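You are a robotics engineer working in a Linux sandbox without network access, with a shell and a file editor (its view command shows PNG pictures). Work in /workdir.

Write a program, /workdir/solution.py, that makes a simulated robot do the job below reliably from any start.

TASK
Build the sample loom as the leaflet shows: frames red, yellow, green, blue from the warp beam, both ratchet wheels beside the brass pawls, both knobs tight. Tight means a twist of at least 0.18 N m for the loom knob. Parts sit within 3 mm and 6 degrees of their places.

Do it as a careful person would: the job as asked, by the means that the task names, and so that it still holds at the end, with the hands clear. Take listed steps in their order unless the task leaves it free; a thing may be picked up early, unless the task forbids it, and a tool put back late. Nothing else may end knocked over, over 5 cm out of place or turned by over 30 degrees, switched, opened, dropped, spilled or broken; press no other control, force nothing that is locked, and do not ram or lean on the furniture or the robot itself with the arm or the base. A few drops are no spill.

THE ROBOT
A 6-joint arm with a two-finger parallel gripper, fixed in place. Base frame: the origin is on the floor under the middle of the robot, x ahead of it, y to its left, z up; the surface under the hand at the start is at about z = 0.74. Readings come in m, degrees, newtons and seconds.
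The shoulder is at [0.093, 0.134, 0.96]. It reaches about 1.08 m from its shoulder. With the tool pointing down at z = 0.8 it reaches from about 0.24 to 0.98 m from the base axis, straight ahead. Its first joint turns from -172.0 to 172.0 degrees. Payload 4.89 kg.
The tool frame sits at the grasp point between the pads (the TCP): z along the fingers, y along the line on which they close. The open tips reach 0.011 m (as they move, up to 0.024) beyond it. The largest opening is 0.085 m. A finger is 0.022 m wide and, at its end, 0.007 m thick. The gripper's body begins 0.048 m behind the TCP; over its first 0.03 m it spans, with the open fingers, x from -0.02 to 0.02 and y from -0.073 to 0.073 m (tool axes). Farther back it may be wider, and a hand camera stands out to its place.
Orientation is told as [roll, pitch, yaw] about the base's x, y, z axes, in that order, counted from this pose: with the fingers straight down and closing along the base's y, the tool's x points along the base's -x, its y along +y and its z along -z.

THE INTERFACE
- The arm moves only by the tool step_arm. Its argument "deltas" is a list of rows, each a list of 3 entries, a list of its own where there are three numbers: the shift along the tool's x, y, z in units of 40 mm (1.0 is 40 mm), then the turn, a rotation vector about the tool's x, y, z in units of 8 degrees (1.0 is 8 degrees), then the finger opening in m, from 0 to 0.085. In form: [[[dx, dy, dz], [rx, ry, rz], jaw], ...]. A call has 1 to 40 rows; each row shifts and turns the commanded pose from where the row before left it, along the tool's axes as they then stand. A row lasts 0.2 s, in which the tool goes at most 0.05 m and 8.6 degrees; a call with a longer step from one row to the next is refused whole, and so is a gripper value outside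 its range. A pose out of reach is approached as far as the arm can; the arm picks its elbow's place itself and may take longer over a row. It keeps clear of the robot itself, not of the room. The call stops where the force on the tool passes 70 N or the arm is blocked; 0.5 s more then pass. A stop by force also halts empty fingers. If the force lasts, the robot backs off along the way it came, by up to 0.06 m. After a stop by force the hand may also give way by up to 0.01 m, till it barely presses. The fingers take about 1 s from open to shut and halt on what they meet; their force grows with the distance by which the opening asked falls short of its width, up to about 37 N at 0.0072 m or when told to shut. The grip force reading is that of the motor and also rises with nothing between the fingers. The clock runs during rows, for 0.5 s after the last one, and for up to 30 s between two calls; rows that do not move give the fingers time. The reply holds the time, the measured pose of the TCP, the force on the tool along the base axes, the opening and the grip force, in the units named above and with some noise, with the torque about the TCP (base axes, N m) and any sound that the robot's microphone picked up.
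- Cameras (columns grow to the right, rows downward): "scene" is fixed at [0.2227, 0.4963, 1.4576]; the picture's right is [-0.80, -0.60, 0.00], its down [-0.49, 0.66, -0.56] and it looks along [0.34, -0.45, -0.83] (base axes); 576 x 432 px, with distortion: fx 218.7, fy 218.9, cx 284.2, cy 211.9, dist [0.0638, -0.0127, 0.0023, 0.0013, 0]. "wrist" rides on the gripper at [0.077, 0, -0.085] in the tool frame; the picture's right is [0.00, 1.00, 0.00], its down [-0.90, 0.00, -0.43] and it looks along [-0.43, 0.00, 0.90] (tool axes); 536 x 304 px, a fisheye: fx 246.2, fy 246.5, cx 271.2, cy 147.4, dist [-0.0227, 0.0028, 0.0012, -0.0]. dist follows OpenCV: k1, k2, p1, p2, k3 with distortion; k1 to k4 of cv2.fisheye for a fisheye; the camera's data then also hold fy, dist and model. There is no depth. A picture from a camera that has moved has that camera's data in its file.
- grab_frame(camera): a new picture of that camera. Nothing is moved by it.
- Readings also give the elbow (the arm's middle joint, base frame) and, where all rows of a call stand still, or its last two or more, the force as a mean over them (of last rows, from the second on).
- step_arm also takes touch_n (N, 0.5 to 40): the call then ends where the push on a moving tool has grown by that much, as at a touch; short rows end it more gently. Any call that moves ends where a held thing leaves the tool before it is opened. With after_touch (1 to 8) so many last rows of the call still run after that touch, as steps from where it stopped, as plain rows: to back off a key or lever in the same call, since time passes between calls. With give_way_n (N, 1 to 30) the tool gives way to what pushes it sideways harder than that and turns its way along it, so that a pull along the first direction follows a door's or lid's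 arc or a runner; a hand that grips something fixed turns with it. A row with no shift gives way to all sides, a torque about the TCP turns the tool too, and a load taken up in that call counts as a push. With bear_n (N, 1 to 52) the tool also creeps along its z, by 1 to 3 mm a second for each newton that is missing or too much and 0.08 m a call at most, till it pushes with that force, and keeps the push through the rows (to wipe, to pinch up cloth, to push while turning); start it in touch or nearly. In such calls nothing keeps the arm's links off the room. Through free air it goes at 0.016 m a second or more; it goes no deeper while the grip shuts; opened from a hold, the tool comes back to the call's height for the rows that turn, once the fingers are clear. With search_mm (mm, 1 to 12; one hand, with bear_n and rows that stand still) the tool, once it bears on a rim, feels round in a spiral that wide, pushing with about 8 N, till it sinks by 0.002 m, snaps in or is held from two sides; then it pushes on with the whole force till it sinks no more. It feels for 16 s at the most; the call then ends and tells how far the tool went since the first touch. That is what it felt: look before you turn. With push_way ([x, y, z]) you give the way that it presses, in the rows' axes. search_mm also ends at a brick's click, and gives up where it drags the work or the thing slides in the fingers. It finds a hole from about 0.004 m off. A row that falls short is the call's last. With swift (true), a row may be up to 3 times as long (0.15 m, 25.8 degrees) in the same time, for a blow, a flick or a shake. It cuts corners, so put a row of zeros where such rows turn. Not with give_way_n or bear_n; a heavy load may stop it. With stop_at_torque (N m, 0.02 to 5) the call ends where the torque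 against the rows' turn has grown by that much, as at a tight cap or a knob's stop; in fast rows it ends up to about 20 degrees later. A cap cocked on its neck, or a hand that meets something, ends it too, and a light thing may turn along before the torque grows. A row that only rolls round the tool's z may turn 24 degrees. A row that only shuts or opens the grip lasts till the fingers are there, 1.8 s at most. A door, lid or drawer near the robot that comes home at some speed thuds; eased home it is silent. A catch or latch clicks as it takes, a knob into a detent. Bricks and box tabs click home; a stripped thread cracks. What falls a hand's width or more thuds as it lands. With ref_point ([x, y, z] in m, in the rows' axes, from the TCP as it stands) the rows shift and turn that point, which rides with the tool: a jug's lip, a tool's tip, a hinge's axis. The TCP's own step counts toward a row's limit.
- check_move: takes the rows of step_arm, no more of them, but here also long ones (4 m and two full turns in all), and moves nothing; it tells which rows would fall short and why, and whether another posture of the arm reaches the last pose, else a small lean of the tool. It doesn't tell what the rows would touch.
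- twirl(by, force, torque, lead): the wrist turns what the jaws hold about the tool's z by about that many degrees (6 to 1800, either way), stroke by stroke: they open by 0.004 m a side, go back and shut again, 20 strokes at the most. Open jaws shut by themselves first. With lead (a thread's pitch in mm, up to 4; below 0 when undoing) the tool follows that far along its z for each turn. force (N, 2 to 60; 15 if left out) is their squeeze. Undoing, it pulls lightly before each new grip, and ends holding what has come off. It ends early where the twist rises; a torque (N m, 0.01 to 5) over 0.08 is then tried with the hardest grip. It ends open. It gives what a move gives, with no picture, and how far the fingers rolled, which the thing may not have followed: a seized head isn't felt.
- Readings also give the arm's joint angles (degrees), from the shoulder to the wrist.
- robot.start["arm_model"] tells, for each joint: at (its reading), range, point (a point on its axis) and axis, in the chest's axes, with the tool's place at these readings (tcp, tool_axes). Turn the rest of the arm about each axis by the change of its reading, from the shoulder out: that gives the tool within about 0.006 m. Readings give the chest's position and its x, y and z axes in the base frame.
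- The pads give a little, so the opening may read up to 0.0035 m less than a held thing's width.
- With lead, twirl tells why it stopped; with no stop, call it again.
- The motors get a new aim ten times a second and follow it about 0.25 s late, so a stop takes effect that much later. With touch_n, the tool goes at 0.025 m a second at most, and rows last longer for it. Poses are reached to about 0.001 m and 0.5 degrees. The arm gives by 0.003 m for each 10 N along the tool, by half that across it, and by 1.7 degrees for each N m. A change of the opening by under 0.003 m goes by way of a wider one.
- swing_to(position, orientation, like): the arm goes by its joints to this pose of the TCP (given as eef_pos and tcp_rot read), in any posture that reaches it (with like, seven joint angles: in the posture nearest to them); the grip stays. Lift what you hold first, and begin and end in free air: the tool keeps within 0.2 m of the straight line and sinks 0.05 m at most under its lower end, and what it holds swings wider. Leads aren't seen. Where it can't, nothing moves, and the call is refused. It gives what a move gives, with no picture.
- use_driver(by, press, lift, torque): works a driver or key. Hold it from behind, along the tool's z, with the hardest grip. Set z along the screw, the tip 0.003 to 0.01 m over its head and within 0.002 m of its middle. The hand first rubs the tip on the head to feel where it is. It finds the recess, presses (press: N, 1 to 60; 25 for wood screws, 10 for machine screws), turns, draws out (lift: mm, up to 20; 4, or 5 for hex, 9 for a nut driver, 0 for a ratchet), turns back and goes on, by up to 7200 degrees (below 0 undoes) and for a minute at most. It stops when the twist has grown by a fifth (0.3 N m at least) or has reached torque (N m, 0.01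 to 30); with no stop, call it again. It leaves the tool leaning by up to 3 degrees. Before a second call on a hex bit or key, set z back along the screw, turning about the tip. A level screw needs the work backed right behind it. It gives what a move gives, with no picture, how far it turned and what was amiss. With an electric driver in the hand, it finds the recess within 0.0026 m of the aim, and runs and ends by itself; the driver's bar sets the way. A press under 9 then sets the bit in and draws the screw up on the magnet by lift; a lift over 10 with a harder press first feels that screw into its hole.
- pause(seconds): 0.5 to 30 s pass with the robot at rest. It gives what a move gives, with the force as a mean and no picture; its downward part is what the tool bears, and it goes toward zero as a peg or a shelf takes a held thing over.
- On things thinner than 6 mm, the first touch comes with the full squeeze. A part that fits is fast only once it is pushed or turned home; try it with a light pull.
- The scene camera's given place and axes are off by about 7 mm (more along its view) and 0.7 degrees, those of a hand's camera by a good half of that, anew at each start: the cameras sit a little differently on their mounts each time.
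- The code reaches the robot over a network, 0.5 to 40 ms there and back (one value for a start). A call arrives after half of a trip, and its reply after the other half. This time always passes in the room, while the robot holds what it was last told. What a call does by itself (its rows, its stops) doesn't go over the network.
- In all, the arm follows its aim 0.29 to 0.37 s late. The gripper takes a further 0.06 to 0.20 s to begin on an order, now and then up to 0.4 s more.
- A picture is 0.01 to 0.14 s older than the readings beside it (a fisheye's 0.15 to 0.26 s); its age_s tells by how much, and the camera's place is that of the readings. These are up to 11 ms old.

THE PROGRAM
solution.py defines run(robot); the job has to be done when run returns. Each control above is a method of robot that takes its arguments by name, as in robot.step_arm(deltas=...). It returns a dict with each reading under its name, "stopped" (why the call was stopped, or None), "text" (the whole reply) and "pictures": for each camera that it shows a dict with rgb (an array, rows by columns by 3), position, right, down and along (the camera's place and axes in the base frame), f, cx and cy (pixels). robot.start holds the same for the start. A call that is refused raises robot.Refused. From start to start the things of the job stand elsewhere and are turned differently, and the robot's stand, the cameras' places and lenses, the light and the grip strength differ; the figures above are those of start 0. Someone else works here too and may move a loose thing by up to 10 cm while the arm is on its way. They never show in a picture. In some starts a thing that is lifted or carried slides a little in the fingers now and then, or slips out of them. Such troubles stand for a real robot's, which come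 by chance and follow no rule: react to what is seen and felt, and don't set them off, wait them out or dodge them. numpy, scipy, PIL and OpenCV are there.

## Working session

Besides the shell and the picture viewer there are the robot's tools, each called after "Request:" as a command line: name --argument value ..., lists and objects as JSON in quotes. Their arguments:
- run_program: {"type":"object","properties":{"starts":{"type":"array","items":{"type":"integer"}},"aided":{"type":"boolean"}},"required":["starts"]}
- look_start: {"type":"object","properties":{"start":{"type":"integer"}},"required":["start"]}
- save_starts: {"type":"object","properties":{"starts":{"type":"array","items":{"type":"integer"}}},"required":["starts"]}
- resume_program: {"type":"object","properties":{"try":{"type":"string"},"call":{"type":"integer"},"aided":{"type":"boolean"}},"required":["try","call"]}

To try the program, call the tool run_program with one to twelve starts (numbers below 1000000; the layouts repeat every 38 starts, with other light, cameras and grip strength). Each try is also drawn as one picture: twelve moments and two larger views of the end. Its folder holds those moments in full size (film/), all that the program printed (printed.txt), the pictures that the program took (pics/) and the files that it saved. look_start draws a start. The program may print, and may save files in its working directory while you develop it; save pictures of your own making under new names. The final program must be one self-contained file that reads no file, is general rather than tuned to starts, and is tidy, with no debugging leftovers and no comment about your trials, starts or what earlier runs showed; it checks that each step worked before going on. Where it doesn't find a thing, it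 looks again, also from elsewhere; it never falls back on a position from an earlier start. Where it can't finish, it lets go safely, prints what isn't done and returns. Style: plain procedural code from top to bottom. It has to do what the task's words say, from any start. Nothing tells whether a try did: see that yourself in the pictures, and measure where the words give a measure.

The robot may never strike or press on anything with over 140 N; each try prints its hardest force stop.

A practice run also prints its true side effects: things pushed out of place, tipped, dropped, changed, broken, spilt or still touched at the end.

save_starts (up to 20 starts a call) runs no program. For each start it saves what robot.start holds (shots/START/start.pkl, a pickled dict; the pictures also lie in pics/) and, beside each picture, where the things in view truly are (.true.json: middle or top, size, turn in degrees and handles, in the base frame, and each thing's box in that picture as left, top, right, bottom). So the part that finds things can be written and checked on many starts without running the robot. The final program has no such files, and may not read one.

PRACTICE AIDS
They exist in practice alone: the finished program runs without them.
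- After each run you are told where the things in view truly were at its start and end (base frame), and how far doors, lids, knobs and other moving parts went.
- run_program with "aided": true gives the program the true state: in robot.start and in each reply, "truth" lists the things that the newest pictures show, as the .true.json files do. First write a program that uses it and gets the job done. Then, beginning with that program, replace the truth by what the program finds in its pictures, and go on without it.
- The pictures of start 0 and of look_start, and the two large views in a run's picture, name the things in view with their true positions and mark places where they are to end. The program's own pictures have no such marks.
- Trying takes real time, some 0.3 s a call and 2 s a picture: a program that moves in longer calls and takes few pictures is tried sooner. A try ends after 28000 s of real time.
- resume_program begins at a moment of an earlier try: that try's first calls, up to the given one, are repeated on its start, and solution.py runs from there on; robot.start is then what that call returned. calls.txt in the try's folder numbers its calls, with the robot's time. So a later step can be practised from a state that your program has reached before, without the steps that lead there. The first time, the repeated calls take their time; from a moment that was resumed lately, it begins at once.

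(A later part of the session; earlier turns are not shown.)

```bash
cd /workdir && cat src/c_vision.py src/d_find.py
```

```text
# ---------------------------------------------------------------- pictures

def tip_reach(gap):
    """How far the finger tips reach beyond the TCP at this opening."""
    return np.sqrt(0.0571 ** 2 - (gap / 2 - 0.0049) ** 2) - 0.0325


def camera_pose(raw):
    pose = shift(*raw["position"])
    pose[:3, :3] = Rotation.from_matrix(np.stack([raw["right"], raw["down"], raw["along"]], axis=1)).as_matrix()
    return pose


def to_pixels(lens, points):
    """Where points in the camera's frame show in the fisheye picture."""
    radius = np.hypot(points[..., 0], points[..., 1]) + 1e-12
    angle = np.arctan2(radius, points[..., 2])
    square, k = angle * angle, lens.dist
    scale = angle * (1 + square * (k[0] + square * (k[1] + square * (k[2] + square * k[3])))) / radius
    return points[..., :2] * scale[..., None] * lens.focal + lens.centre


def eye(picture):
    """The camera's true pose: the given one, corrected by the calibration of its mount."""
    return picture.given @ picture.lens.correction


def project(picture, points):
    return to_pixels(picture.lens, carry(inverse(eye(picture)), points))


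def sample(image, pixels):
    flat = np.ascontiguousarray(pixels.reshape(-1, pixels.shape[-2], 2), np.float32)
    values = cv2.remap(image, flat, None, cv2.INTER_LINEAR)
    return values.reshape(pixels.shape[:-1] + image.shape[2:])


def free_view(lens, gap, shape):
    """1 where the picture shows the room, 0 on the fingers and outside the lens's circle."""
    free = np.zeros(shape, np.uint8)
    cv2.circle(free, (shape[1] // 2, shape[0] // 2), shape[1] // 2 - 8, 1, -1)
    free[:2] = free[-2:] = 0
    tip, pad = tip_reach(gap), gap / 2
    slices = [(0.011, pad, pad + 0.0075, tip), (0.011, pad, pad + 0.008, tip - 0.03),
              (0.0145, pad, pad + 0.027, tip - 0.034), (0.02, pad, pad + 0.034, tip - 0.05),
              (0.02, 0.0, 0.075, -0.07)]
    hand, to_camera = np.zeros(shape, np.uint8), inverse(lens.mount @ lens.correction)
    for side in (1, -1):
        for pair in zip(slices, slices[1:]):
            corners = [(x, side * y, z) for half, inner, outer, z in pair for x in (half, -half) for y in (inner, outer)]
            pixels = to_pixels(lens, carry(to_camera, corners))
            cv2.fillConvexPoly(hand, cv2.convexHull(pixels.round().astype(np.int32)), 1)
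    free[cv2.dilate(hand, np.ones((lens.margin, lens.margin), np.uint8)) > 0] = 0
    slot = [(-0.011, side * (pad - 0.0008), z) for side in (1, -1) for z in (tip, -0.033)]
    if pad > 0.002 and lens.margin < 10:
        cv2.fillConvexPoly(free, cv2.convexHull(to_pixels(lens, carry(to_camera, slot)).round().astype(np.int32)), 1)
    return free.astype(np.float32)


def table_grey(seen):
    """The commonest of these colours that a grey table may have."""
    few = seen[::25]
    crowd = (np.abs(few[:, None] - few) < [0.03, 0.03, 0.3]).all(axis=2).mean(axis=1)
    oddness = (((few - [0.03, -0.1, 4.95]) / [0.05, 0.06, 0.25]) ** 2).sum(axis=1) / 2
    grey = few[(np.log(crowd) - oddness).argmax()]
    for _ in range(2):
        grey = np.median(seen[(np.abs(seen - grey) < [0.04, 0.04, 0.6]).all(axis=1)], axis=0)
    return grey


def prepare(lens, raw, gap):
    """A picture with its colours counted from the table's grey."""
    rgb = cv2.GaussianBlur(raw["rgb"].astype(np.float32), (0, 0), 0.6)
    logs = np.log(rgb + 4)
    colours = np.dstack([logs[..., 0] - logs[..., 1], logs[..., 2] - logs[..., 1], logs[..., 1]])
    free = free_view(lens, gap, rgb.shape[:2])
    seen = colours[::3, ::3][free[::3, ::3] > 0]
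    if len(lens.greys) < 9:
        lens.greys.append(table_grey(seen))
    grey = np.median(lens.greys, axis=0)
    near = (np.abs(seen - grey) < [0.04, 0.04, 0.6]).all(axis=1)
    if near.mean() > 0.03:
        grey[2] = (grey[2] + np.median(seen[near, 2])) / 2
    given = camera_pose(raw)
    return SimpleNamespace(lens=lens, rgb=rgb, colours=(colours - grey).astype(np.float32), free=free,
                           given=given, tool=given @ inverse(lens.mount))


def likeness(colours, index):
    """From 0 to 1, how much these colours look like the listed colour with this index."""
    distance = (((colours - COLOUR_MEAN[index]) / COLOUR_SPREAD[index]) ** 2).sum(axis=-1)
    return 1 / (1 + (distance / 2.5) ** 2)


# ---------------------------------------------------------------- fitting models to pictures

def cast(solids, origin, rays):
    """For each ray: the distance to the first solid, its colour and a number for the face that is hit."""
    depth = np.full(len(rays), np.inf)
    colour, face = np.zeros(len(rays), int), np.full(len(rays), -1)
    rays = np.where(np.abs(rays) < 1e-9, 1e-9, rays).T.copy()
    for solid in solids:
        one, other = (solid.low - origin)[:, None] / rays, (solid.high - origin)[:, None] / rays
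        enter, leave = np.minimum(one, other), np.maximum(one, other)
        if solid.axis >= 0:
            across = [axis for axis in range(3) if axis != solid.axis]
            offset = (origin - (solid.low + solid.high) / 2)[across]
            radius = (solid.high - solid.low)[across[0]] / 2
            a, b = (rays[across] ** 2).sum(axis=0), offset @ rays[across]
            square = b * b - a * (offset @ offset - radius ** 2)
            root = np.where(square > 0, np.sqrt(np.abs(square)), -1.0)
            enter[across], leave[across] = (-b - root) / a, (-b + root) / a
        near = enter.max(axis=0)
        hit = (near < leave.min(axis=0)) & (near > 0) & (near < depth)
        depth[hit], colour[hit], face[hit] = near[hit], solid.colour, enter[:, hit].argmax(axis=0)
    return depth, colour, face


def outlines(shape, origin):
    """The model's edge points, with those along which its cylinders turn away from this viewpoint."""
    points, tangents = [shape.points], [shape.tangents]
    for solid in shape.solids:
        if solid.axis >= 0:
            middle, half = (solid.low + solid.high) / 2, (solid.high - solid.low) / 2
            axis, radius = np.eye(3)[solid.axis], half[(solid.axis + 1) % 3]
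            outward = (origin - middle) * (1 - axis)
            cosine = radius / (np.linalg.norm(outward) + 1e-9)
            if cosine < 1:
                count = max(2, round(2 * half[solid.axis] / shape.spacing))
                line = middle + ((np.arange(count) + 0.5) / count * 2 - 1)[:, None] * axis * half
                for sine in np.sqrt(1 - cosine ** 2) * np.array([1, -1]):
                    points.append(line + radius * (cosine * unit(outward) + sine * np.cross(axis, unit(outward))))
                    tangents.append(np.tile(axis, (count, 1)))
    return np.vstack(points), np.vstack(tangents)


def visible_edges(picture, shape, pose, blockers=(), creases=True):
    """The edge points that this picture should show, with the colours on their two sides."""
    to_camera = inverse(eye(picture)) @ pose
    origin = inverse(to_camera)[:3, 3]
    points, tangents = outlines(shape, origin)
    sight = points - origin
    distance = np.linalg.norm(sight, axis=1)
    across = np.cross(tangents, unit(sight))
    keep = np.linalg.norm(across, axis=1) > 0.05
    across = unit(across) * distance[:, None] / picture.lens.focal[0]
    for pixels in (-3, 3):
        keep &= sample(picture.free, to_pixels(picture.lens, carry(to_camera, points + pixels * across))) > 0.99
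    points, tangents, sight, distance, across = (values[keep] for values in (points, tangents, sight, distance, across))
    rays = np.vstack([unit(sight + pixels * across) for pixels in (0, -0.3, 0.3, -2, 2)])
    depth, colour, face = (part.reshape(5, -1) for part in cast(shape.solids, origin, rays))
    depth = np.minimum(depth, 9.0)
    keep = depth[0] > distance - 0.7 * MM
    keep &= (colour[1] != colour[2]) | ((face[1] != face[2]) | (np.abs(depth[1] - depth[2]) > 5 * MM)) & creases
    for near, far in ((1, 3), (2, 4)):
        keep &= (colour[near] == colour[far]) & ((face[near] == face[far]) | (not creases))
    for other, other_pose in blockers:
        change = inverse(other_pose) @ pose
        blocked = cast(other.solids, carry(change, origin), rays @ change[:3, :3].T)[0].reshape(5, -1)
        keep &= (blocked > distance - 2 * MM).all(axis=0)
    return SimpleNamespace(points=points[keep], tangents=tangents[keep], across=across[keep], sides=colour[1:3, keep])


def match_edges(picture, edges, pose, reach):
    """Looks across each edge point, up to reach pixels far, for the step in colour that suits it."""
    to_camera = inverse(eye(picture)) @ pose
    pixels, ahead, aside = (to_pixels(picture.lens, carry(to_camera, edges.points + step))
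                            for step in (0, edges.tangents * 1e-4, edges.across))
    along = unit(ahead - pixels)
    normal = along[:, ::-1] * [1, -1]
    normal *= np.sign(((aside - pixels) * normal).sum(axis=1))[:, None]
    steps = np.arange(-2 * reach - 5, 2 * reach + 6) / 2
    line = pixels[:, None] + steps[None, :, None] * normal[:, None]
    rgb, colours = (sum(sample(image, line + k * along[:, None]) for k in (-1, 0, 1)) / 3
                    for image in (picture.rgb, picture.colours))
    free = sample(picture.free, line) > 0.99
    slope = np.linalg.norm(rgb[:, 2:] - rgb[:, :-2], axis=2)
    left, here, right = slope[:, 3:-5], slope[:, 4:-4], slope[:, 5:-3]
    contrast = np.linalg.norm((colours[:, 8:-2] - colours[:, 2:-8]) * [2.5, 2.5, 1], axis=2)
    score = contrast / (contrast + 0.25) * ((here >= left) & (here > right) & free[:, 10:] & free[:, :-10])
    first, second = edges.sides[0][:, None], edges.sides[1][:, None]
    before, after = colours[:, :-10], colours[:, 10:]
    score *= (0.1 + 0.9 * likeness(before, first)) * (0.1 + 0.9 * likeness(after, second))
    score *= 1 - 0.5 * np.where(first == 0, likeness(before, second), np.where(second == 0, likeness(after, first), 0))
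    best = (score / (1 + (steps[5:-5] / reach) ** 2)).argmax(axis=1)
    left, here, right, score = (values[np.arange(len(best)), best] for values in (left, here, right, score))
    offset = steps[5:-5][best] + np.clip(0.25 * (right - left) / (2 * here - left - right + 1e-6), -0.5, 0.5)
    return SimpleNamespace(points=edges.points, normal=normal, offset=offset, score=score,
                           target=((pixels * normal).sum(axis=1) + offset))


def misfit(lens, to_camera, match):
    return (to_pixels(lens, carry(to_camera, match.points)) * match.normal).sum(axis=1) - match.target


def fit(pictures, shape, pose, sigma, reaches, blockers=(), mount_sigma=None, pivot=np.eye(4), creases=True):
    """Moves the pose till the model's edges lie on those in the pictures.

    sigma is how far the pose may be from the given one, in mm and degrees along the axes of the pivot, a frame
    in the model. With mount_sigma the camera's mount is calibrated too. Returns the pose and, from 0 to 1, how well
    the pictures bear it out.
    """
    lens, first = pictures[0].lens, pose
    sigma = np.r_[sigma, mount_sigma] if mount_sigma else np.array(sigma)
    sigma = sigma * np.resize([MM] * 3 + [DEG] * 3, len(sigma))
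    nudges = [pivot @ twist(step) @ inverse(pivot) for step in np.eye(6) * 1e-5]
    quality = 0.0
    for reach in reaches:
        views = [(picture, visible_edges(picture, shape, pose, blockers, creases)) for picture in pictures]
        views = [(picture, match_edges(picture, edges, pose, reach)) for picture, edges in views if len(edges.points)]
        scores = np.concatenate([[]] + [match.score for _, match in views])
        if len(scores) < 8:
            return pose, 0.0
        for scale in np.array([0.6, 0.35, 0.2, 0.2]) * max(reach, 2.5):
            errors, slopes = [], []
            for picture, match in views:
                to_camera = inverse(eye(picture)) @ pose
                moved = [to_camera @ nudge for nudge in nudges]
                moved += [inverse(nudge) @ to_camera for nudge in nudges if mount_sigma]
                errors.append(misfit(lens, to_camera, match))
                slopes.append(np.stack([misfit(lens, other, match) - errors[-1] for other in moved], axis=1) / 1e-5)
            errors, slopes = np.concatenate(errors), np.vstack(slopes)
            weights = scores / (1 + (errors / scale) ** 2) ** 2 / scale ** 2 * 0.5
            away = np.r_[untwist(inverse(first @ pivot) @ pose @ pivot), untwist(lens.correction)][:len(sigma)]
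            step = -np.linalg.solve(slopes.T @ (slopes * weights[:, None]) + np.diag(sigma ** -2),
                                    slopes.T @ (errors * weights) + away / sigma ** 2)
            pose = pose @ pivot @ twist(step[:6]) @ inverse(pivot)
            if mount_sigma:
                lens.correction = lens.correction @ twist(step[6:])
        quality = np.mean(np.minimum(scores / 0.4, 1) / (1 + (errors / 0.9) ** 4))
    return pose, float(quality)


# ---------------------------------------------------------------- finding things

FLAT = (20, 20, 0.02, 0.01, 0.01, 10)
LOOSE = (15, 15, 10, 12, 12, 12)
MAP_CELL = 0.004
SCATTER = np.random.default_rng(0).uniform(-0.8, 0.8, (60, 3))


def grid_points(frame, size, cell):
    """The world points of a grid in the frame's x-y plane, around its origin."""
    x, y = np.meshgrid(*[(np.arange(round(side / cell)) - round(side / cell) // 2) * cell for side in size])
    return carry(frame, np.dstack([x, y, 0 * x]))


def open_view(picture, blockers):
    """1 where neither the fingers nor these things hide the room."""
    free = picture.free.copy()
    for shape, pose in blockers:
        for solid in shape.solids:
            inside = ((shape.points > solid.low - 1e-6) & (shape.points < solid.high + 1e-6)).all(axis=1)
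            seen = carry(inverse(eye(picture)) @ pose, shape.points[inside])
            seen = seen[unit(seen)[:, 2] > 0.2]
            if len(seen) > 2:
                cv2.fillConvexPoly(free, cv2.convexHull(to_pixels(picture.lens, seen).round().astype(np.int32)), 0)
    return free


def top_view(pictures, images, points, blockers=()):
    """The images, one for each picture, laid on these points and averaged; close views count most."""
    total, weights = 0, 0
    for picture, image in zip(pictures, images):
        pixels = project(picture, points)
        sight = eye(picture)[:3, 3] - points
        weight = sample(open_view(picture, blockers), pixels) * (0.3 / np.linalg.norm(sight, axis=-1)) ** 5
        total, weights = total + weight * sample(image, pixels), weights + weight
    return (total / (weights + 1e-9)).astype(np.float32), weights > 1e-4


def likely_poses(pictures, colour, size, frame, span, cell, count, blockers=(), rim=0.008):
    """The poses in the frame's level plane at which a patch of this colour and size stands out best."""
    points = grid_points(frame, span, cell)
    like, _ = top_view(pictures, [likeness(picture.colours, colour) for picture in pictures], points, blockers)
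    half = int((np.hypot(size[0], size[1]) / 2 + rim) / cell) + 1
    y, x = np.mgrid[-half:half + 1, -half:half + 1] * cell
    best, best_yaw = np.full(like.shape, -1.0), np.zeros(like.shape)
    for yaw in np.arange(0, 180, 3.0) if size[0] != size[1] else [0.0]:
        u, v = x * np.cos(yaw * DEG) + y * np.sin(yaw * DEG), y * np.cos(yaw * DEG) - x * np.sin(yaw * DEG)
        outside = np.maximum(np.abs(u) - size[0] / 2, np.abs(v) - size[1] / 2)
        if size[0] == size[1]:
            outside = np.hypot(u, v) - size[0] / 2
        inner, ring = outside < 0, (outside > cell / 2) & (outside < rim + cell / 2)
        score = cv2.filter2D(like, -1, (inner / inner.sum() - ring / ring.sum()).astype(np.float32),
                             borderType=cv2.BORDER_REPLICATE)
        best_yaw[score > best] = yaw
        best = np.maximum(best, score)
    poses = []
    while len(poses) < count and best.max() > 0.08:
        row, column = np.unravel_index(best.argmax(), best.shape)
        poses.append(shift(*points[row, column]) @ turn("z", heading(frame[:3, 0]) + best_yaw[row, column]))
        x, y, _ = np.moveaxis(carry(inverse(poses[-1]), points), -1, 0)
        best[(np.abs(x) < max(size[0] / 3, 0.02)) & (np.abs(y) < max(size[1] / 2, 0.012))] = -1
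    return poses


def tumbled_poses(pictures, item, middle, blockers, count):
    """The poses near this point, however the part lies, at which it best fills what all pictures show in its colour."""
    cell, random = 0.004, np.random.default_rng(0)
    points = np.stack([grid_points(shift(*middle[:2], TABLE_Z + z), (0.44, 0.44), cell) for z in np.arange(-0.006, 0.18, cell)])
    room, views = 1.0, 0
    for picture in pictures:
        pixels = project(picture, points)
        seen = sample(open_view(picture, blockers), pixels) > 0.99
        room, views = np.minimum(room, np.where(seen, sample(likeness(picture.colours, item.colour), pixels), 1)), views + seen
    room = (room * np.minimum(views / 2, 1) ** 2).astype(np.float32)
    probes = random.uniform(item.shape.low - 0.012, item.shape.high + 0.012, (4000, 3))
    distance = distance_to(item.shape, probes)
    inside = (distance < -0.002) & (distance_to(model([s for s in item.shape.solids if s.colour == item.colour], 50), probes) < 0)
    probes = np.vstack([probes[inside][:48], probes[(distance > 0.005) & (distance < 0.011)][:48]])
    seeds = points.reshape(-1, 3)[random.choice(room.size, 4096, p=(room.ravel() + 1e-6) ** 2 / ((room + 1e-6) ** 2).sum())]
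    spins = Rotation.random(len(seeds), random).as_matrix()
    places = seeds - np.einsum("nij,nj->ni", spins, probes[random.integers(48, size=len(seeds))])
    for blur, rounds in ((2.0, 8), (2.0, 12), (1.5, 16), (1.2, 24), (0.8, 40), (0.6, 60)):
        volume, best = ndimage.gaussian_filter(room, blur), np.full(len(places), -np.inf)
        volume[:2] = -1
        for size in np.r_[0, random.uniform(0.2, 1.5, rounds) * blur]:
            new_places = places + random.normal(0, 0.003 * size, places.shape)
            new_spins = spins @ Rotation.from_rotvec(random.normal(0, 5 * DEG * size, places.shape)).as_matrix()
            cells = ((probes @ new_spins.transpose(0, 2, 1) + new_places[:, None] - points[0, 0, 0]) / cell + 0.5).astype(int)
            values = volume[tuple(np.clip(cells[..., ::-1], 0, np.array(room.shape) - 1).T)]
            score = values[:48].mean(axis=0) - 0.7 * np.maximum(values[48:], 0).mean(axis=0)
            better = score > best
            places[better], spins[better], best[better] = new_places[better], new_spins[better], score[better]
        order = np.argsort(-best)[:len(best) // 2]
        places, spins = places[order], spins[order]
    poses = []
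    for place, spin in zip(places, spins):
        pose = np.block([[spin, place[:, None]], [0, 0, 0, 1]])
        if all(np.abs(distance_to(item.shape, carry(inverse(other) @ pose, probes[:48]))).mean() > 0.006 for other in poses):
            poses.append(pose)
    return poses[:count]


def best_fit(pictures, shape, poses, sigma, reaches, blockers=()):
    fits = [fit(pictures, shape, pose, sigma, reaches, blockers) for pose in poses]
    return max(fits, key=lambda result: result[1], default=(None, 0.0))


def find_loom(pictures, middle, span, blockers=()):
    """The loom's pose and how well the pictures bear it out."""
    spots = likely_poses(pictures, COLOUR_NAMES.index("wood"), (0.31, 0.175), shift(*middle[:2], TABLE_Z + 0.05),
                         (span, span), 0.006, 2, rim=0.03)
    poses = [spot @ shift(z=-0.05) @ turn("z", flip + off) for spot in spots for flip in (0, 180) for off in (-7, 7)]
    return best_fit(pictures, LOOM, poses, (40, 40, 0.02, 0.01, 0.01, 20), (20, 14, 10, 6, 3), blockers)


def find_bench(pictures, middle):
    """The bench's frame: origin in the middle of its front edge, y towards its back."""
    images = [likeness(picture.colours, COLOUR_NAMES.index("table")) for picture in pictures]
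    cell, best = 0.004, (-1, None)
    frame = shift(middle[0], middle[1], TABLE_Z) @ turn("z", heading(middle) - 90)
    like, seen = top_view(pictures, images, grid_points(frame, (1.6, 1.6), cell))
    for yaw in np.arange(-60, 60, 0.5):
        spin = cv2.getRotationMatrix2D((200, 200), yaw, 1)
        rows, known = (cv2.warpAffine(image, spin, (400, 400))[80:200] for image in (like, seen.astype(np.float32)))
        step = ((rows[3:] - rows[:-3]) * known[3:] * known[:-3]).sum(axis=1)
        if step.max() > best[0]:
            best = step.max(), frame @ turn("z", yaw) @ shift(y=(step.argmax() + 81.5 - 200) * cell)
    frame = best[1]
    points = grid_points(frame @ shift(y=0.25), (2.4, 0.46), cell)
    slopes = []
    for picture in pictures:
        pixels = project(picture, points)
        light, free = sample(picture.colours[..., 2].copy(), pixels), sample(picture.free, pixels)
        weight = (free[:, 3:] * free[:, :-3] > 0.99) / np.linalg.norm(eye(picture)[:3, 3] - points, axis=-1)[:, 3:] ** 4
        slopes.append((np.clip(light[:, 3:] - light[:, :-3], -0.3, 0.3) * weight, weight))
    slope = np.median(sum(s for s, _ in slopes) / (sum(w for _, w in slopes) + 1e-9), axis=0)
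    apart = round(BENCH_LENGTH / cell)
    start = (slope[:-apart] - slope[apart:]).argmax()
    return frame @ shift((start + 1.5 - points.shape[1] // 2) * cell + BENCH_LENGTH / 2)


def find_leaflet(pictures, bench, blockers):
    """The pose of the leaflet's sheet, or None."""
    x, y = np.meshgrid(np.linspace(-0.2, 0.2, 9), (0.008, 0.05, 0.1))
    inner = np.c_[x.ravel(), y.ravel(), 0 * x.ravel()]
    outer = np.array([(x, -0.015, 0) for x in np.linspace(-0.2, 0.2, 9)]
                     + [(x, y, 0) for x in (-0.23, 0.23) for y in (0.01, 0.05, 0.1)])
    marks = carry(turn("x", LEAFLET_SLOPE), np.vstack([inner, outer]))
    feet = grid_points(bench @ shift(y=0.5), (0.9, 0.4), 0.012).reshape(-1, 1, 3)
    images = [np.clip(picture.colours[..., 2], 0, 0.6) for picture in pictures]
    best = -1, None
    for yaw in np.arange(-30, 31, 4):
        spin = (bench @ turn("z", yaw))[:3, :3]
        light, _ = top_view(pictures, images, feet + marks @ spin.T)
        score = light[:, :len(inner)].mean(axis=1) - light[:, len(inner):].mean(axis=1)
        if score.max() > best[0]:
            best = score.max(), shift(*feet[score.argmax(), 0] - bench[:3, 3]) @ bench @ turn("z", yaw)
    pose, quality = fit(pictures, LEAFLET, best[1] @ turn("x", LEAFLET_SLOPE), (15, 8, 15, 1, 3, 3), (12, 8, 4), blockers)
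    return pose if quality > 0.15 else None


def map_bare_table(pictures, bench):
    """A map of the bench: its points, and for each how far around it the table is bare."""
    points = grid_points(bench @ shift(y=BENCH_DEPTH / 2), (BENCH_LENGTH, BENCH_DEPTH), MAP_CELL)
    like, seen = top_view(pictures, [likeness(p.colours, COLOUR_NAMES.index("table")) for p in pictures], points)
    bare = np.pad((cv2.medianBlur(like, 5) > 0.5) & seen, 1).astype(np.uint8)
    return points, cv2.distanceTransform(bare, cv2.DIST_L2, 5)[1:-1, 1:-1] * MAP_CELL


def surface_match(pictures, shape, pose, blockers):
    """From 0 to 1, how well the pictures show the model's main colour where it stands."""
    values = []
    for picture in pictures:
        origin = carry(inverse(pose), eye(picture)[:3, 3])
        rays = unit(np.vstack([(s.low + s.high + (s.high - s.low) * SCATTER) / 2 for s in shape.solids]) - origin)
        depth, colour, _ = cast(shape.solids, origin, rays)
        keep = np.isfinite(depth) & (colour == shape.solids[0].colour)
        if keep.any():
            pixels = project(picture, carry(pose, origin + rays[keep] * depth[keep, None]))
            like = likeness(sample(picture.colours, pixels), colour[keep])
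            values.append(like[sample(open_view(picture, blockers), pixels) > 0.99])
    values = np.concatenate([[]] + values)
    return float(values.mean()) if len(values) > 5 else 0.0


def clearest(pictures, point, count, blockers):
    """The nearest pictures that show this point."""
    showing = [p for p in pictures if sample(open_view(p, blockers), project(p, [point]))[0] > 0.99]
    return sorted(showing, key=lambda picture: np.linalg.norm(eye(picture)[:3, 3] - point))[:count]


def judge(pictures, item, pose, reaches, blockers):
    """The part's pose fitted from this one, and how well its edges and colours show there.

    A slight lean is hard to see, so the part counts as level unless a lean fits clearly better.
    """
    pose, quality = fit(pictures, item.shape, pose, LOOSE, reaches, blockers)
    _, frame, rest = stance(item, pose)
    long = half_sizes(item, rest)[0] > 0.045
    along = frame[:3, 0] * [1, 1, long]
    level = shift(*frame[:3, 3]) @ turn("z", heading(along)) @ turn("y", angle_between(along, UP) - 90)
    if item.kind != "roller" and angle_between(level[:3, 2], frame[:3, 2]) < 15:
        sigma = np.r_[LOOSE[:3], np.array([0.05, 12 if long else 0.05, 12]) @ np.abs(rest[:3, :3])]
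        other = fit(pictures, item.shape, level @ rest, sigma, reaches[-3:], blockers)
        pose, quality = other if other[1] > quality - 0.05 else (pose, quality)
    turns, frame, rest = stance(item, pose)
    pose = frame @ rest if turns else frame
    return pose, quality * np.sqrt(surface_match(pictures, item.shape, pose, blockers))


def find_part(pictures, item, bench, blockers, around=None):
    """The poses at which the pictures may show this part, each with its quality, the best first.

    The search covers the bench, or its piece around a point. A part that has strayed may have fallen over.
    """
    low, high = np.array([-BENCH_LENGTH / 2, -0.02]), np.array([BENCH_LENGTH / 2, BENCH_DEPTH])
    if around is not None:
        middle = np.clip(carry(inverse(bench), around)[:2], low, high)
        low, high = np.maximum(low, middle - 0.22), np.minimum(high, middle + 0.22)
    results = []
    for _, rest in item.rests[:1] + item.rests[4:5] * (item.strayed_to is not None):
        half = half_sizes(item, rest)
        rise = 0 if item.kind == "roller" else half[2]
        height = (0.026 if item.kind == "roller" else 0.013 if half[2] > 0.03 else 0.006) + 2 * rise
        for spot in likely_poses(pictures, item.colour, 2 * half, bench @ shift(*(low + high) / 2, height), high - low,
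                                 0.0025, 7 if around is None else 4, blockers):
            near = clearest(pictures, spot[:3, 3], 3, blockers)
            results += [judge(near, item, raised(spot, -rise) @ turn("z", flip) @ rest, (8, 5, 3, 2), blockers)
                        for flip in ((0, 180) if item.kind == "roller" else (0,)) if near]
    return sorted(results, key=lambda result: -result[1])
```

```bash
cd /workdir && cat src/e_motion.py src/f_survey.py
```

```text
# ---------------------------------------------------------------- room for the arm

DOWN = turn("y", 180)
OPEN = 0.085
STRETCH_RANGE = 0.23, 0.812
WRIST_RANGE = 168
SHOULDER_LIMIT = -108
TABLE = model([box((-2000, 2000), (-2000, 2000), (-500, 0), "table")], 2000)
WALLS = model([box((side * 665, side * 2000), (-2000, 2000), (-500, 2000), "any") for side in (1, -1)], 2000)
NO_LOAD = np.zeros((0, 3))
BUMP = model([box((-12, 12), (-5, 5), (-30, 0), "any")], 20)


class Setback(Exception):
    """A step did not work; the text says how."""


def arm_for(job, tools):
    """For each tool pose: the first and last joint angles and the three corners of the wrist."""
    wrist = tools[:, :3, 3] - 0.242 * tools[:, :3, 2]
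    x, y = (wrist - job.shoulder)[:, :2].T
    first = np.arctan2(y, x) - np.arcsin(0.134 / np.maximum(np.hypot(x, y), 0.134))
    side = np.c_[-np.sin(first), np.cos(first), 0 * first]
    back = unit(np.cross(side, tools[:, :3, 2]))
    last = np.arctan2(-(back * tools[:, :3, 1]).sum(axis=1), (back * tools[:, :3, 0]).sum(axis=1))
    corners = np.stack([wrist, wrist + 0.1 * back, wrist + 0.1 * back - 0.134 * side], axis=1)
    return first / DEG, last / DEG, corners


def hand_balls(gap):
    """Balls (x, y, z, radius) in the tool's frame that cover the hand and its camera, with some air."""
    tip, pad = tip_reach(gap), gap / 2
    balls = [(0, 0, z, 0.046) for z in np.arange(-0.095, -0.25, -0.025)]
    balls += [(0.085, y, -0.1, 0.03) for y in (-0.008, 0.008)] + [(0.05, 0, -0.11, 0.028), (-0.04, 0, -0.11, 0.022)]
    for side in (1, -1):
        balls += [(x, side * (pad + 0.0036), tip - back, 0.0036)
                  for x in (-0.0075, 0, 0.0075) for back in (0.0036, 0.011, 0.019, 0.027)]
        for x in (-0.005, 0.005):
            balls += [(x, side * (pad + 0.014), tip - 0.046, 0.015), (x, side * (0.04 + 0.2 * gap), -0.06, 0.019),
                      (x, side * 0.015, -0.068, 0.02)]
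    return np.array(balls)


def assembly(job, but=None):
    """The shapes and poses of the loom and of the parts that are in it."""
    return [(LOOM, job.loom)] + [(item.shape, job.loom @ item.place) for item in job.parts
                                 if item.done and item is not but]


def obstacles(job, but):
    """The shapes and poses of all that the arm is known to have around it."""
    things = [(TABLE, shift(z=TABLE_Z)), (WALLS, job.bench), (LEAFLET, job.leaflet)] + assembly(job) + job.bumps
    things += [(item.shape, item.pose) for item in job.parts if not (item.done or item is but or item is job.held)]
    return [(shape, pose) for shape, pose in things if pose is not None]


def hand_and_load(tools, gap, load):
    """The centres and radii of balls that cover the hand, and these points of its load, at each tool pose."""
    balls = np.vstack([hand_balls(gap), np.c_[load, np.zeros(len(load))]])
    return np.einsum("nij,bj->nbi", tools[:, :3, :3], balls[:, :3]) + tools[:, None, :3, 3], balls[:, 3]


def clearance(job, tools, gap, but=None, load=NO_LOAD):
    """For each tool pose, the least distance from the arm, and its load, to anything; -1 out of reach."""
    tools = np.asarray(tools)
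    first, last, corners = arm_for(job, tools)
    centres, radii = hand_and_load(tools, gap, load)
    centres, radii = np.concatenate([centres, corners], axis=1), np.r_[radii, [0.075] * 3]
    least = np.full(centres.shape[:2], 0.05)
    for shape, pose in obstacles(job, but):
        points = carry(inverse(pose), centres)
        near = (np.maximum(shape.low - points, points - shape.high).max(axis=2) - radii) < least
        if near.any():
            distance = distance_to(shape, points[near]) - np.broadcast_to(radii, near.shape)[near]
            least[near] = np.minimum(least[near], distance)
    stretch = np.linalg.norm(corners[:, 2] - job.shoulder, axis=1)
    in_reach = (stretch == np.clip(stretch, *STRETCH_RANGE)) & (np.abs(last) < WRIST_RANGE) & (first > SHOULDER_LIMIT)
    return np.where(in_reach, least.min(axis=1), -1)


# ---------------------------------------------------------------- moving

def take_reading(job, reading):
    job.reading, job.gap = reading, reading["finger_gap"]
    job.tool = shift(*reading["eef_pos"]) @ turn("xyz", reading["tcp_rot"]) @ DOWN


def lean_and_yaw(tool):
    """The tool's orientation as a turn about the vertical followed by a lean."""
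    lean = unit(np.cross(tool[:3, 2], UP)) * angle_between(-UP, tool[:3, 2]) * DEG
    return lean, heading(-(twist(np.r_[0, 0, 0, -lean]) @ tool)[:3, 0])


def line(job, start, goal, step):
    """The poses after start on a straight way to goal; the hand turns the way that the wrist allows."""
    (lean, yaw), (last_lean, last_yaw) = lean_and_yaw(start), lean_and_yaw(goal)
    first, last, _ = arm_for(job, np.array([start, goal]))
    spin = wrap(last_yaw - yaw)
    spin += 360 * round((first[1] - first[0] - last[1] + last[0] - spin) / 360)
    way = goal[:3, 3] - start[:3, 3]
    count = int(max(np.linalg.norm(way) / step, (abs(spin) + np.linalg.norm(last_lean - lean) / DEG) / 8)) + 1
    return [twist(np.r_[start[:3, 3] + share * way, lean + share * (last_lean - lean)]) @ turn("z", yaw + share * spin)
            @ DOWN for share in np.arange(1, count + 1) / count]


def follow(job, poses, **options):
    """Moves through the poses and tells whether it got through with no stop.

    The joints stick a little, so the aim is drawn part of the way to where the tool truly is.
    """
    steps = [untwist(inverse(a) @ b) for a, b in zip([job.aim] + poses, poses + poses[-1:])]
    rows = [[(step[:3] / 0.04).tolist(), (step[3:] / (8 * DEG)).tolist(), job.jaw] for step in steps]
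    for first in range(0, len(rows), 40):
        take_reading(job, job.robot.step_arm(deltas=rows[first:first + 40], **options))
        job.aim = job.tool
        if job.held and job.gap < job.width - 0.006:
            job.held.pose, job.held.strayed_to = None, carry(job.tool, job.grip[:3, 3])
            job.held = None
            raise Setback("it slipped out of the fingers")
        if job.reading["stopped"]:
            return False
    lag = untwist(inverse(poses[-1]) @ job.tool)
    if np.linalg.norm(lag[:3]) > 0.012 or np.linalg.norm(lag[3:]) > 5 * DEG:
        raise Setback("the arm does not get there")
    job.aim = poses[-1] @ twist(lag * 0.25)
    return True


def move(job, goal, step=0.02, **options):
    return follow(job, line(job, job.aim, goal, step), **options)


def feel_towards(job, goal, step, force):
    """Goes to the goal unless it meets this force twice at one spot."""
    before = None
    while not move(job, goal, step, touch_n=force):
        if before is not None and np.linalg.norm(job.tool[:3, 3] - before) < 1.2 * MM:
            return False
        before = job.tool[:3, 3]
    return True


def set_jaw(job, opening):
    job.jaw = float(np.clip(opening, 0, OPEN))
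    take_reading(job, job.robot.step_arm(deltas=[[[0, 0, 0], [0, 0, 0], job.jaw]]))


def load_points(job):
    """Points of the held part, in the tool's frame."""
    return carry(job.grip, job.held.shape.points[::7]) if job.held else NO_LOAD


def travel(job, goal):
    """Goes to the goal by the lowest way that is clear: up and towards the robot, across, and down."""
    routes = [[goal]]
    for height in (0.92, 0.96, 1.0, 1.05, 1.1):
        for pull in (0, 0.06, 0.15):
            tops = [shift(*pull * unit(job.shoulder - end[:3, 3]) * [1, 1, 0] + UP * max(height - end[2, 3], 0)) @ end
                    for end in (job.tool, goal)]
            routes.append(tops + [goal])
    gap, load = job.width if job.held else job.jaw, load_points(job)
    ends = clearance(job, [job.tool, goal], gap, load=load)
    best = -1, None
    for route in routes:
        poses = [pose for a, b in zip([job.tool] + route, route) for pose in line(job, a, b, 0.012)]
        places = np.array([pose[:3, 3] for pose in poses])
        wanted = np.minimum(0.03, np.minimum(*[room - 0.002 + 0.3 * np.linalg.norm(places - end[:3, 3], axis=1)
                                               for room, end in zip(ends, (job.tool, goal))]))
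        spare = (clearance(job, poses, gap, load=load) - wanted).min()
        if spare > best[0]:
            best = spare, route
        if spare >= 0:
            break
    if best[0] < -0.015:
        raise Setback("there is no clear way")
    poses, start = [], job.aim
    for corner in best[1]:
        poses += line(job, start, corner, 0.03 if job.held else 0.04) + [corner]
        start = corner
    if not follow(job, poses):
        raise Setback("the arm was stopped on its way: " + job.reading["stopped"])


def settle(job, goal, point, tolerance):
    """Goes to the goal, then shifts the hand till this point of the tool's frame is right across the fingers."""
    move(job, goal, 0.008)
    for _ in range(3):
        miss = carry(goal, point) - carry(job.tool, point)
        miss -= goal[:3, 2] * (miss @ goal[:3, 2])
        if np.linalg.norm(miss) < tolerance:
            break
        move(job, shift(*miss * 0.8) @ job.aim)


def photo(job):
    raw = job.robot.grab_frame(camera="wrist")["pictures"]["wrist"]
    return prepare(job.lens, raw, job.gap)


# ---------------------------------------------------------------- looking round

GOOD_FIT = 0.42
MOUNT_SIGMA = (5, 5, 8, 0.6, 0.6, 0.6)


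def looking_down(place, yaw, tilt):
    return shift(*place) @ turn("z", yaw) @ turn("y", tilt) @ DOWN


def look_for_loom(job):
    """Finds the loom from high up, from further places if need be."""
    for bearing in (-25, -45, -5):
        place = carry(turn("z", bearing), (0.53, 0, 1.12))
        move(job, looking_down(place, bearing, 10), 0.04)
        pose, quality = find_loom([photo(job)], place, 1.5)
        if quality > 0.4:
            return pose
    raise Setback("the loom is not to be seen")


def calibrate(job):
    """Looks at the loom from four sides, which gives its exact pose and the camera's exact mount."""
    middle = job.loom[:3, 3] * [1, 1, 0] + UP * 0.98
    bearing = heading(middle) - 14
    first = (heading(job.loom[:3, 0]) - bearing + 160) % 90 - 160 + bearing
    pictures = []
    for yaw, tilt in zip(first + 90 * np.arange(4), (0, 14, 0, 14)):
        move(job, looking_down(middle + carry(turn("z", yaw), (0.02, 0, 0)), yaw, tilt), 0.04)
        pictures.append(photo(job))
    results = []
    for depth in (0, -0.007, 0.007):
        job.lens.correction = shift(z=depth)
        pose, quality = fit(pictures, LOOM, job.loom, FLAT, (18, 12, 12, 8, 5, 3, 2), mount_sigma=MOUNT_SIGMA)
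        results.append((quality, pose, job.lens.correction))
    quality, job.loom, job.lens.correction = max(results, key=lambda result: result[0])
    return pictures if quality > 0.35 else None


def survey(job):
    """Pictures of the whole bench."""
    pictures = []
    for distance, aside in ((0.70, 22), (0.48, 30), (0.48, 0), (0.48, -22), (0.48, -44), (0.70, -32), (0.70, -12)):
        yaw = max(heading(job.loom[:3, 3]) + aside, -79)
        goal = looking_down(carry(turn("z", yaw), (distance, 0, 1.08)), yaw, 5)
        if clearance(job, [goal], OPEN)[0] > 0.02:
            travel(job, goal)
            pictures.append(photo(job))
    return pictures


def overlaps(pose, other):
    """Whether a part at this pose would be the other part over again."""
    parallel = other.kind == "knob" or abs(pose[:3, 0] @ other.pose[:3, 0]) > 0.95
    return parallel and (np.abs(carry(inverse(other.pose), pose[:3, 3])) < other.half + 0.003).all()


def is_taken(job, item, pose):
    """Whether another part is known to lie at this pose."""
    return any(overlaps(pose, other) for other in job.parts if other is not item and other.pose is not None)


def backdrop(job):
    """What may hide a loose part, or be mistaken for one."""
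    return [(LOOM_BULK, job.loom)] + assembly(job)[1:] + [(LEAFLET, job.leaflet)] * (job.leaflet is not None)


def sort_out(job, pictures):
    """Finds the loose parts in the survey's pictures; where two claim one spot, the better fit has it.

    Returns all the claims, the best first.
    """
    found, claims = {}, []
    for item in job.parts:
        if not item.done:
            if id(item.shape) not in found:
                found[id(item.shape)] = find_part(pictures, item, job.bench, backdrop(job))
            item.pose = None
            claims += [(quality, item, pose) for pose, quality in found[id(item.shape)] if quality > 0.12]
    claims.sort(key=lambda claim: -claim[0])
    for _, item, pose in claims:
        if item.pose is None and not is_taken(job, item, pose):
            item.pose = pose
    return claims


def get_bearings(job):
    for _ in range(3):
        job.lens.correction = np.eye(4)
        job.loom = look_for_loom(job)
        close = calibrate(job)
        if close:
            break
    else:
        raise Setback("the loom does not show clearly")
    job.lens.margin = 7
    pictures = survey(job)
    job.loom, _ = fit(close + pictures, LOOM, job.loom, FLAT, (3, 2, 2), mount_sigma=MOUNT_SIGMA)
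    job.bench = find_bench(pictures, job.loom[:3, 3])
    job.leaflet = find_leaflet(pictures, job.bench, [(LOOM_BULK, job.loom)])
    job.bare = map_bare_table(pictures, job.bench)
    sort_out(job, pictures)
```

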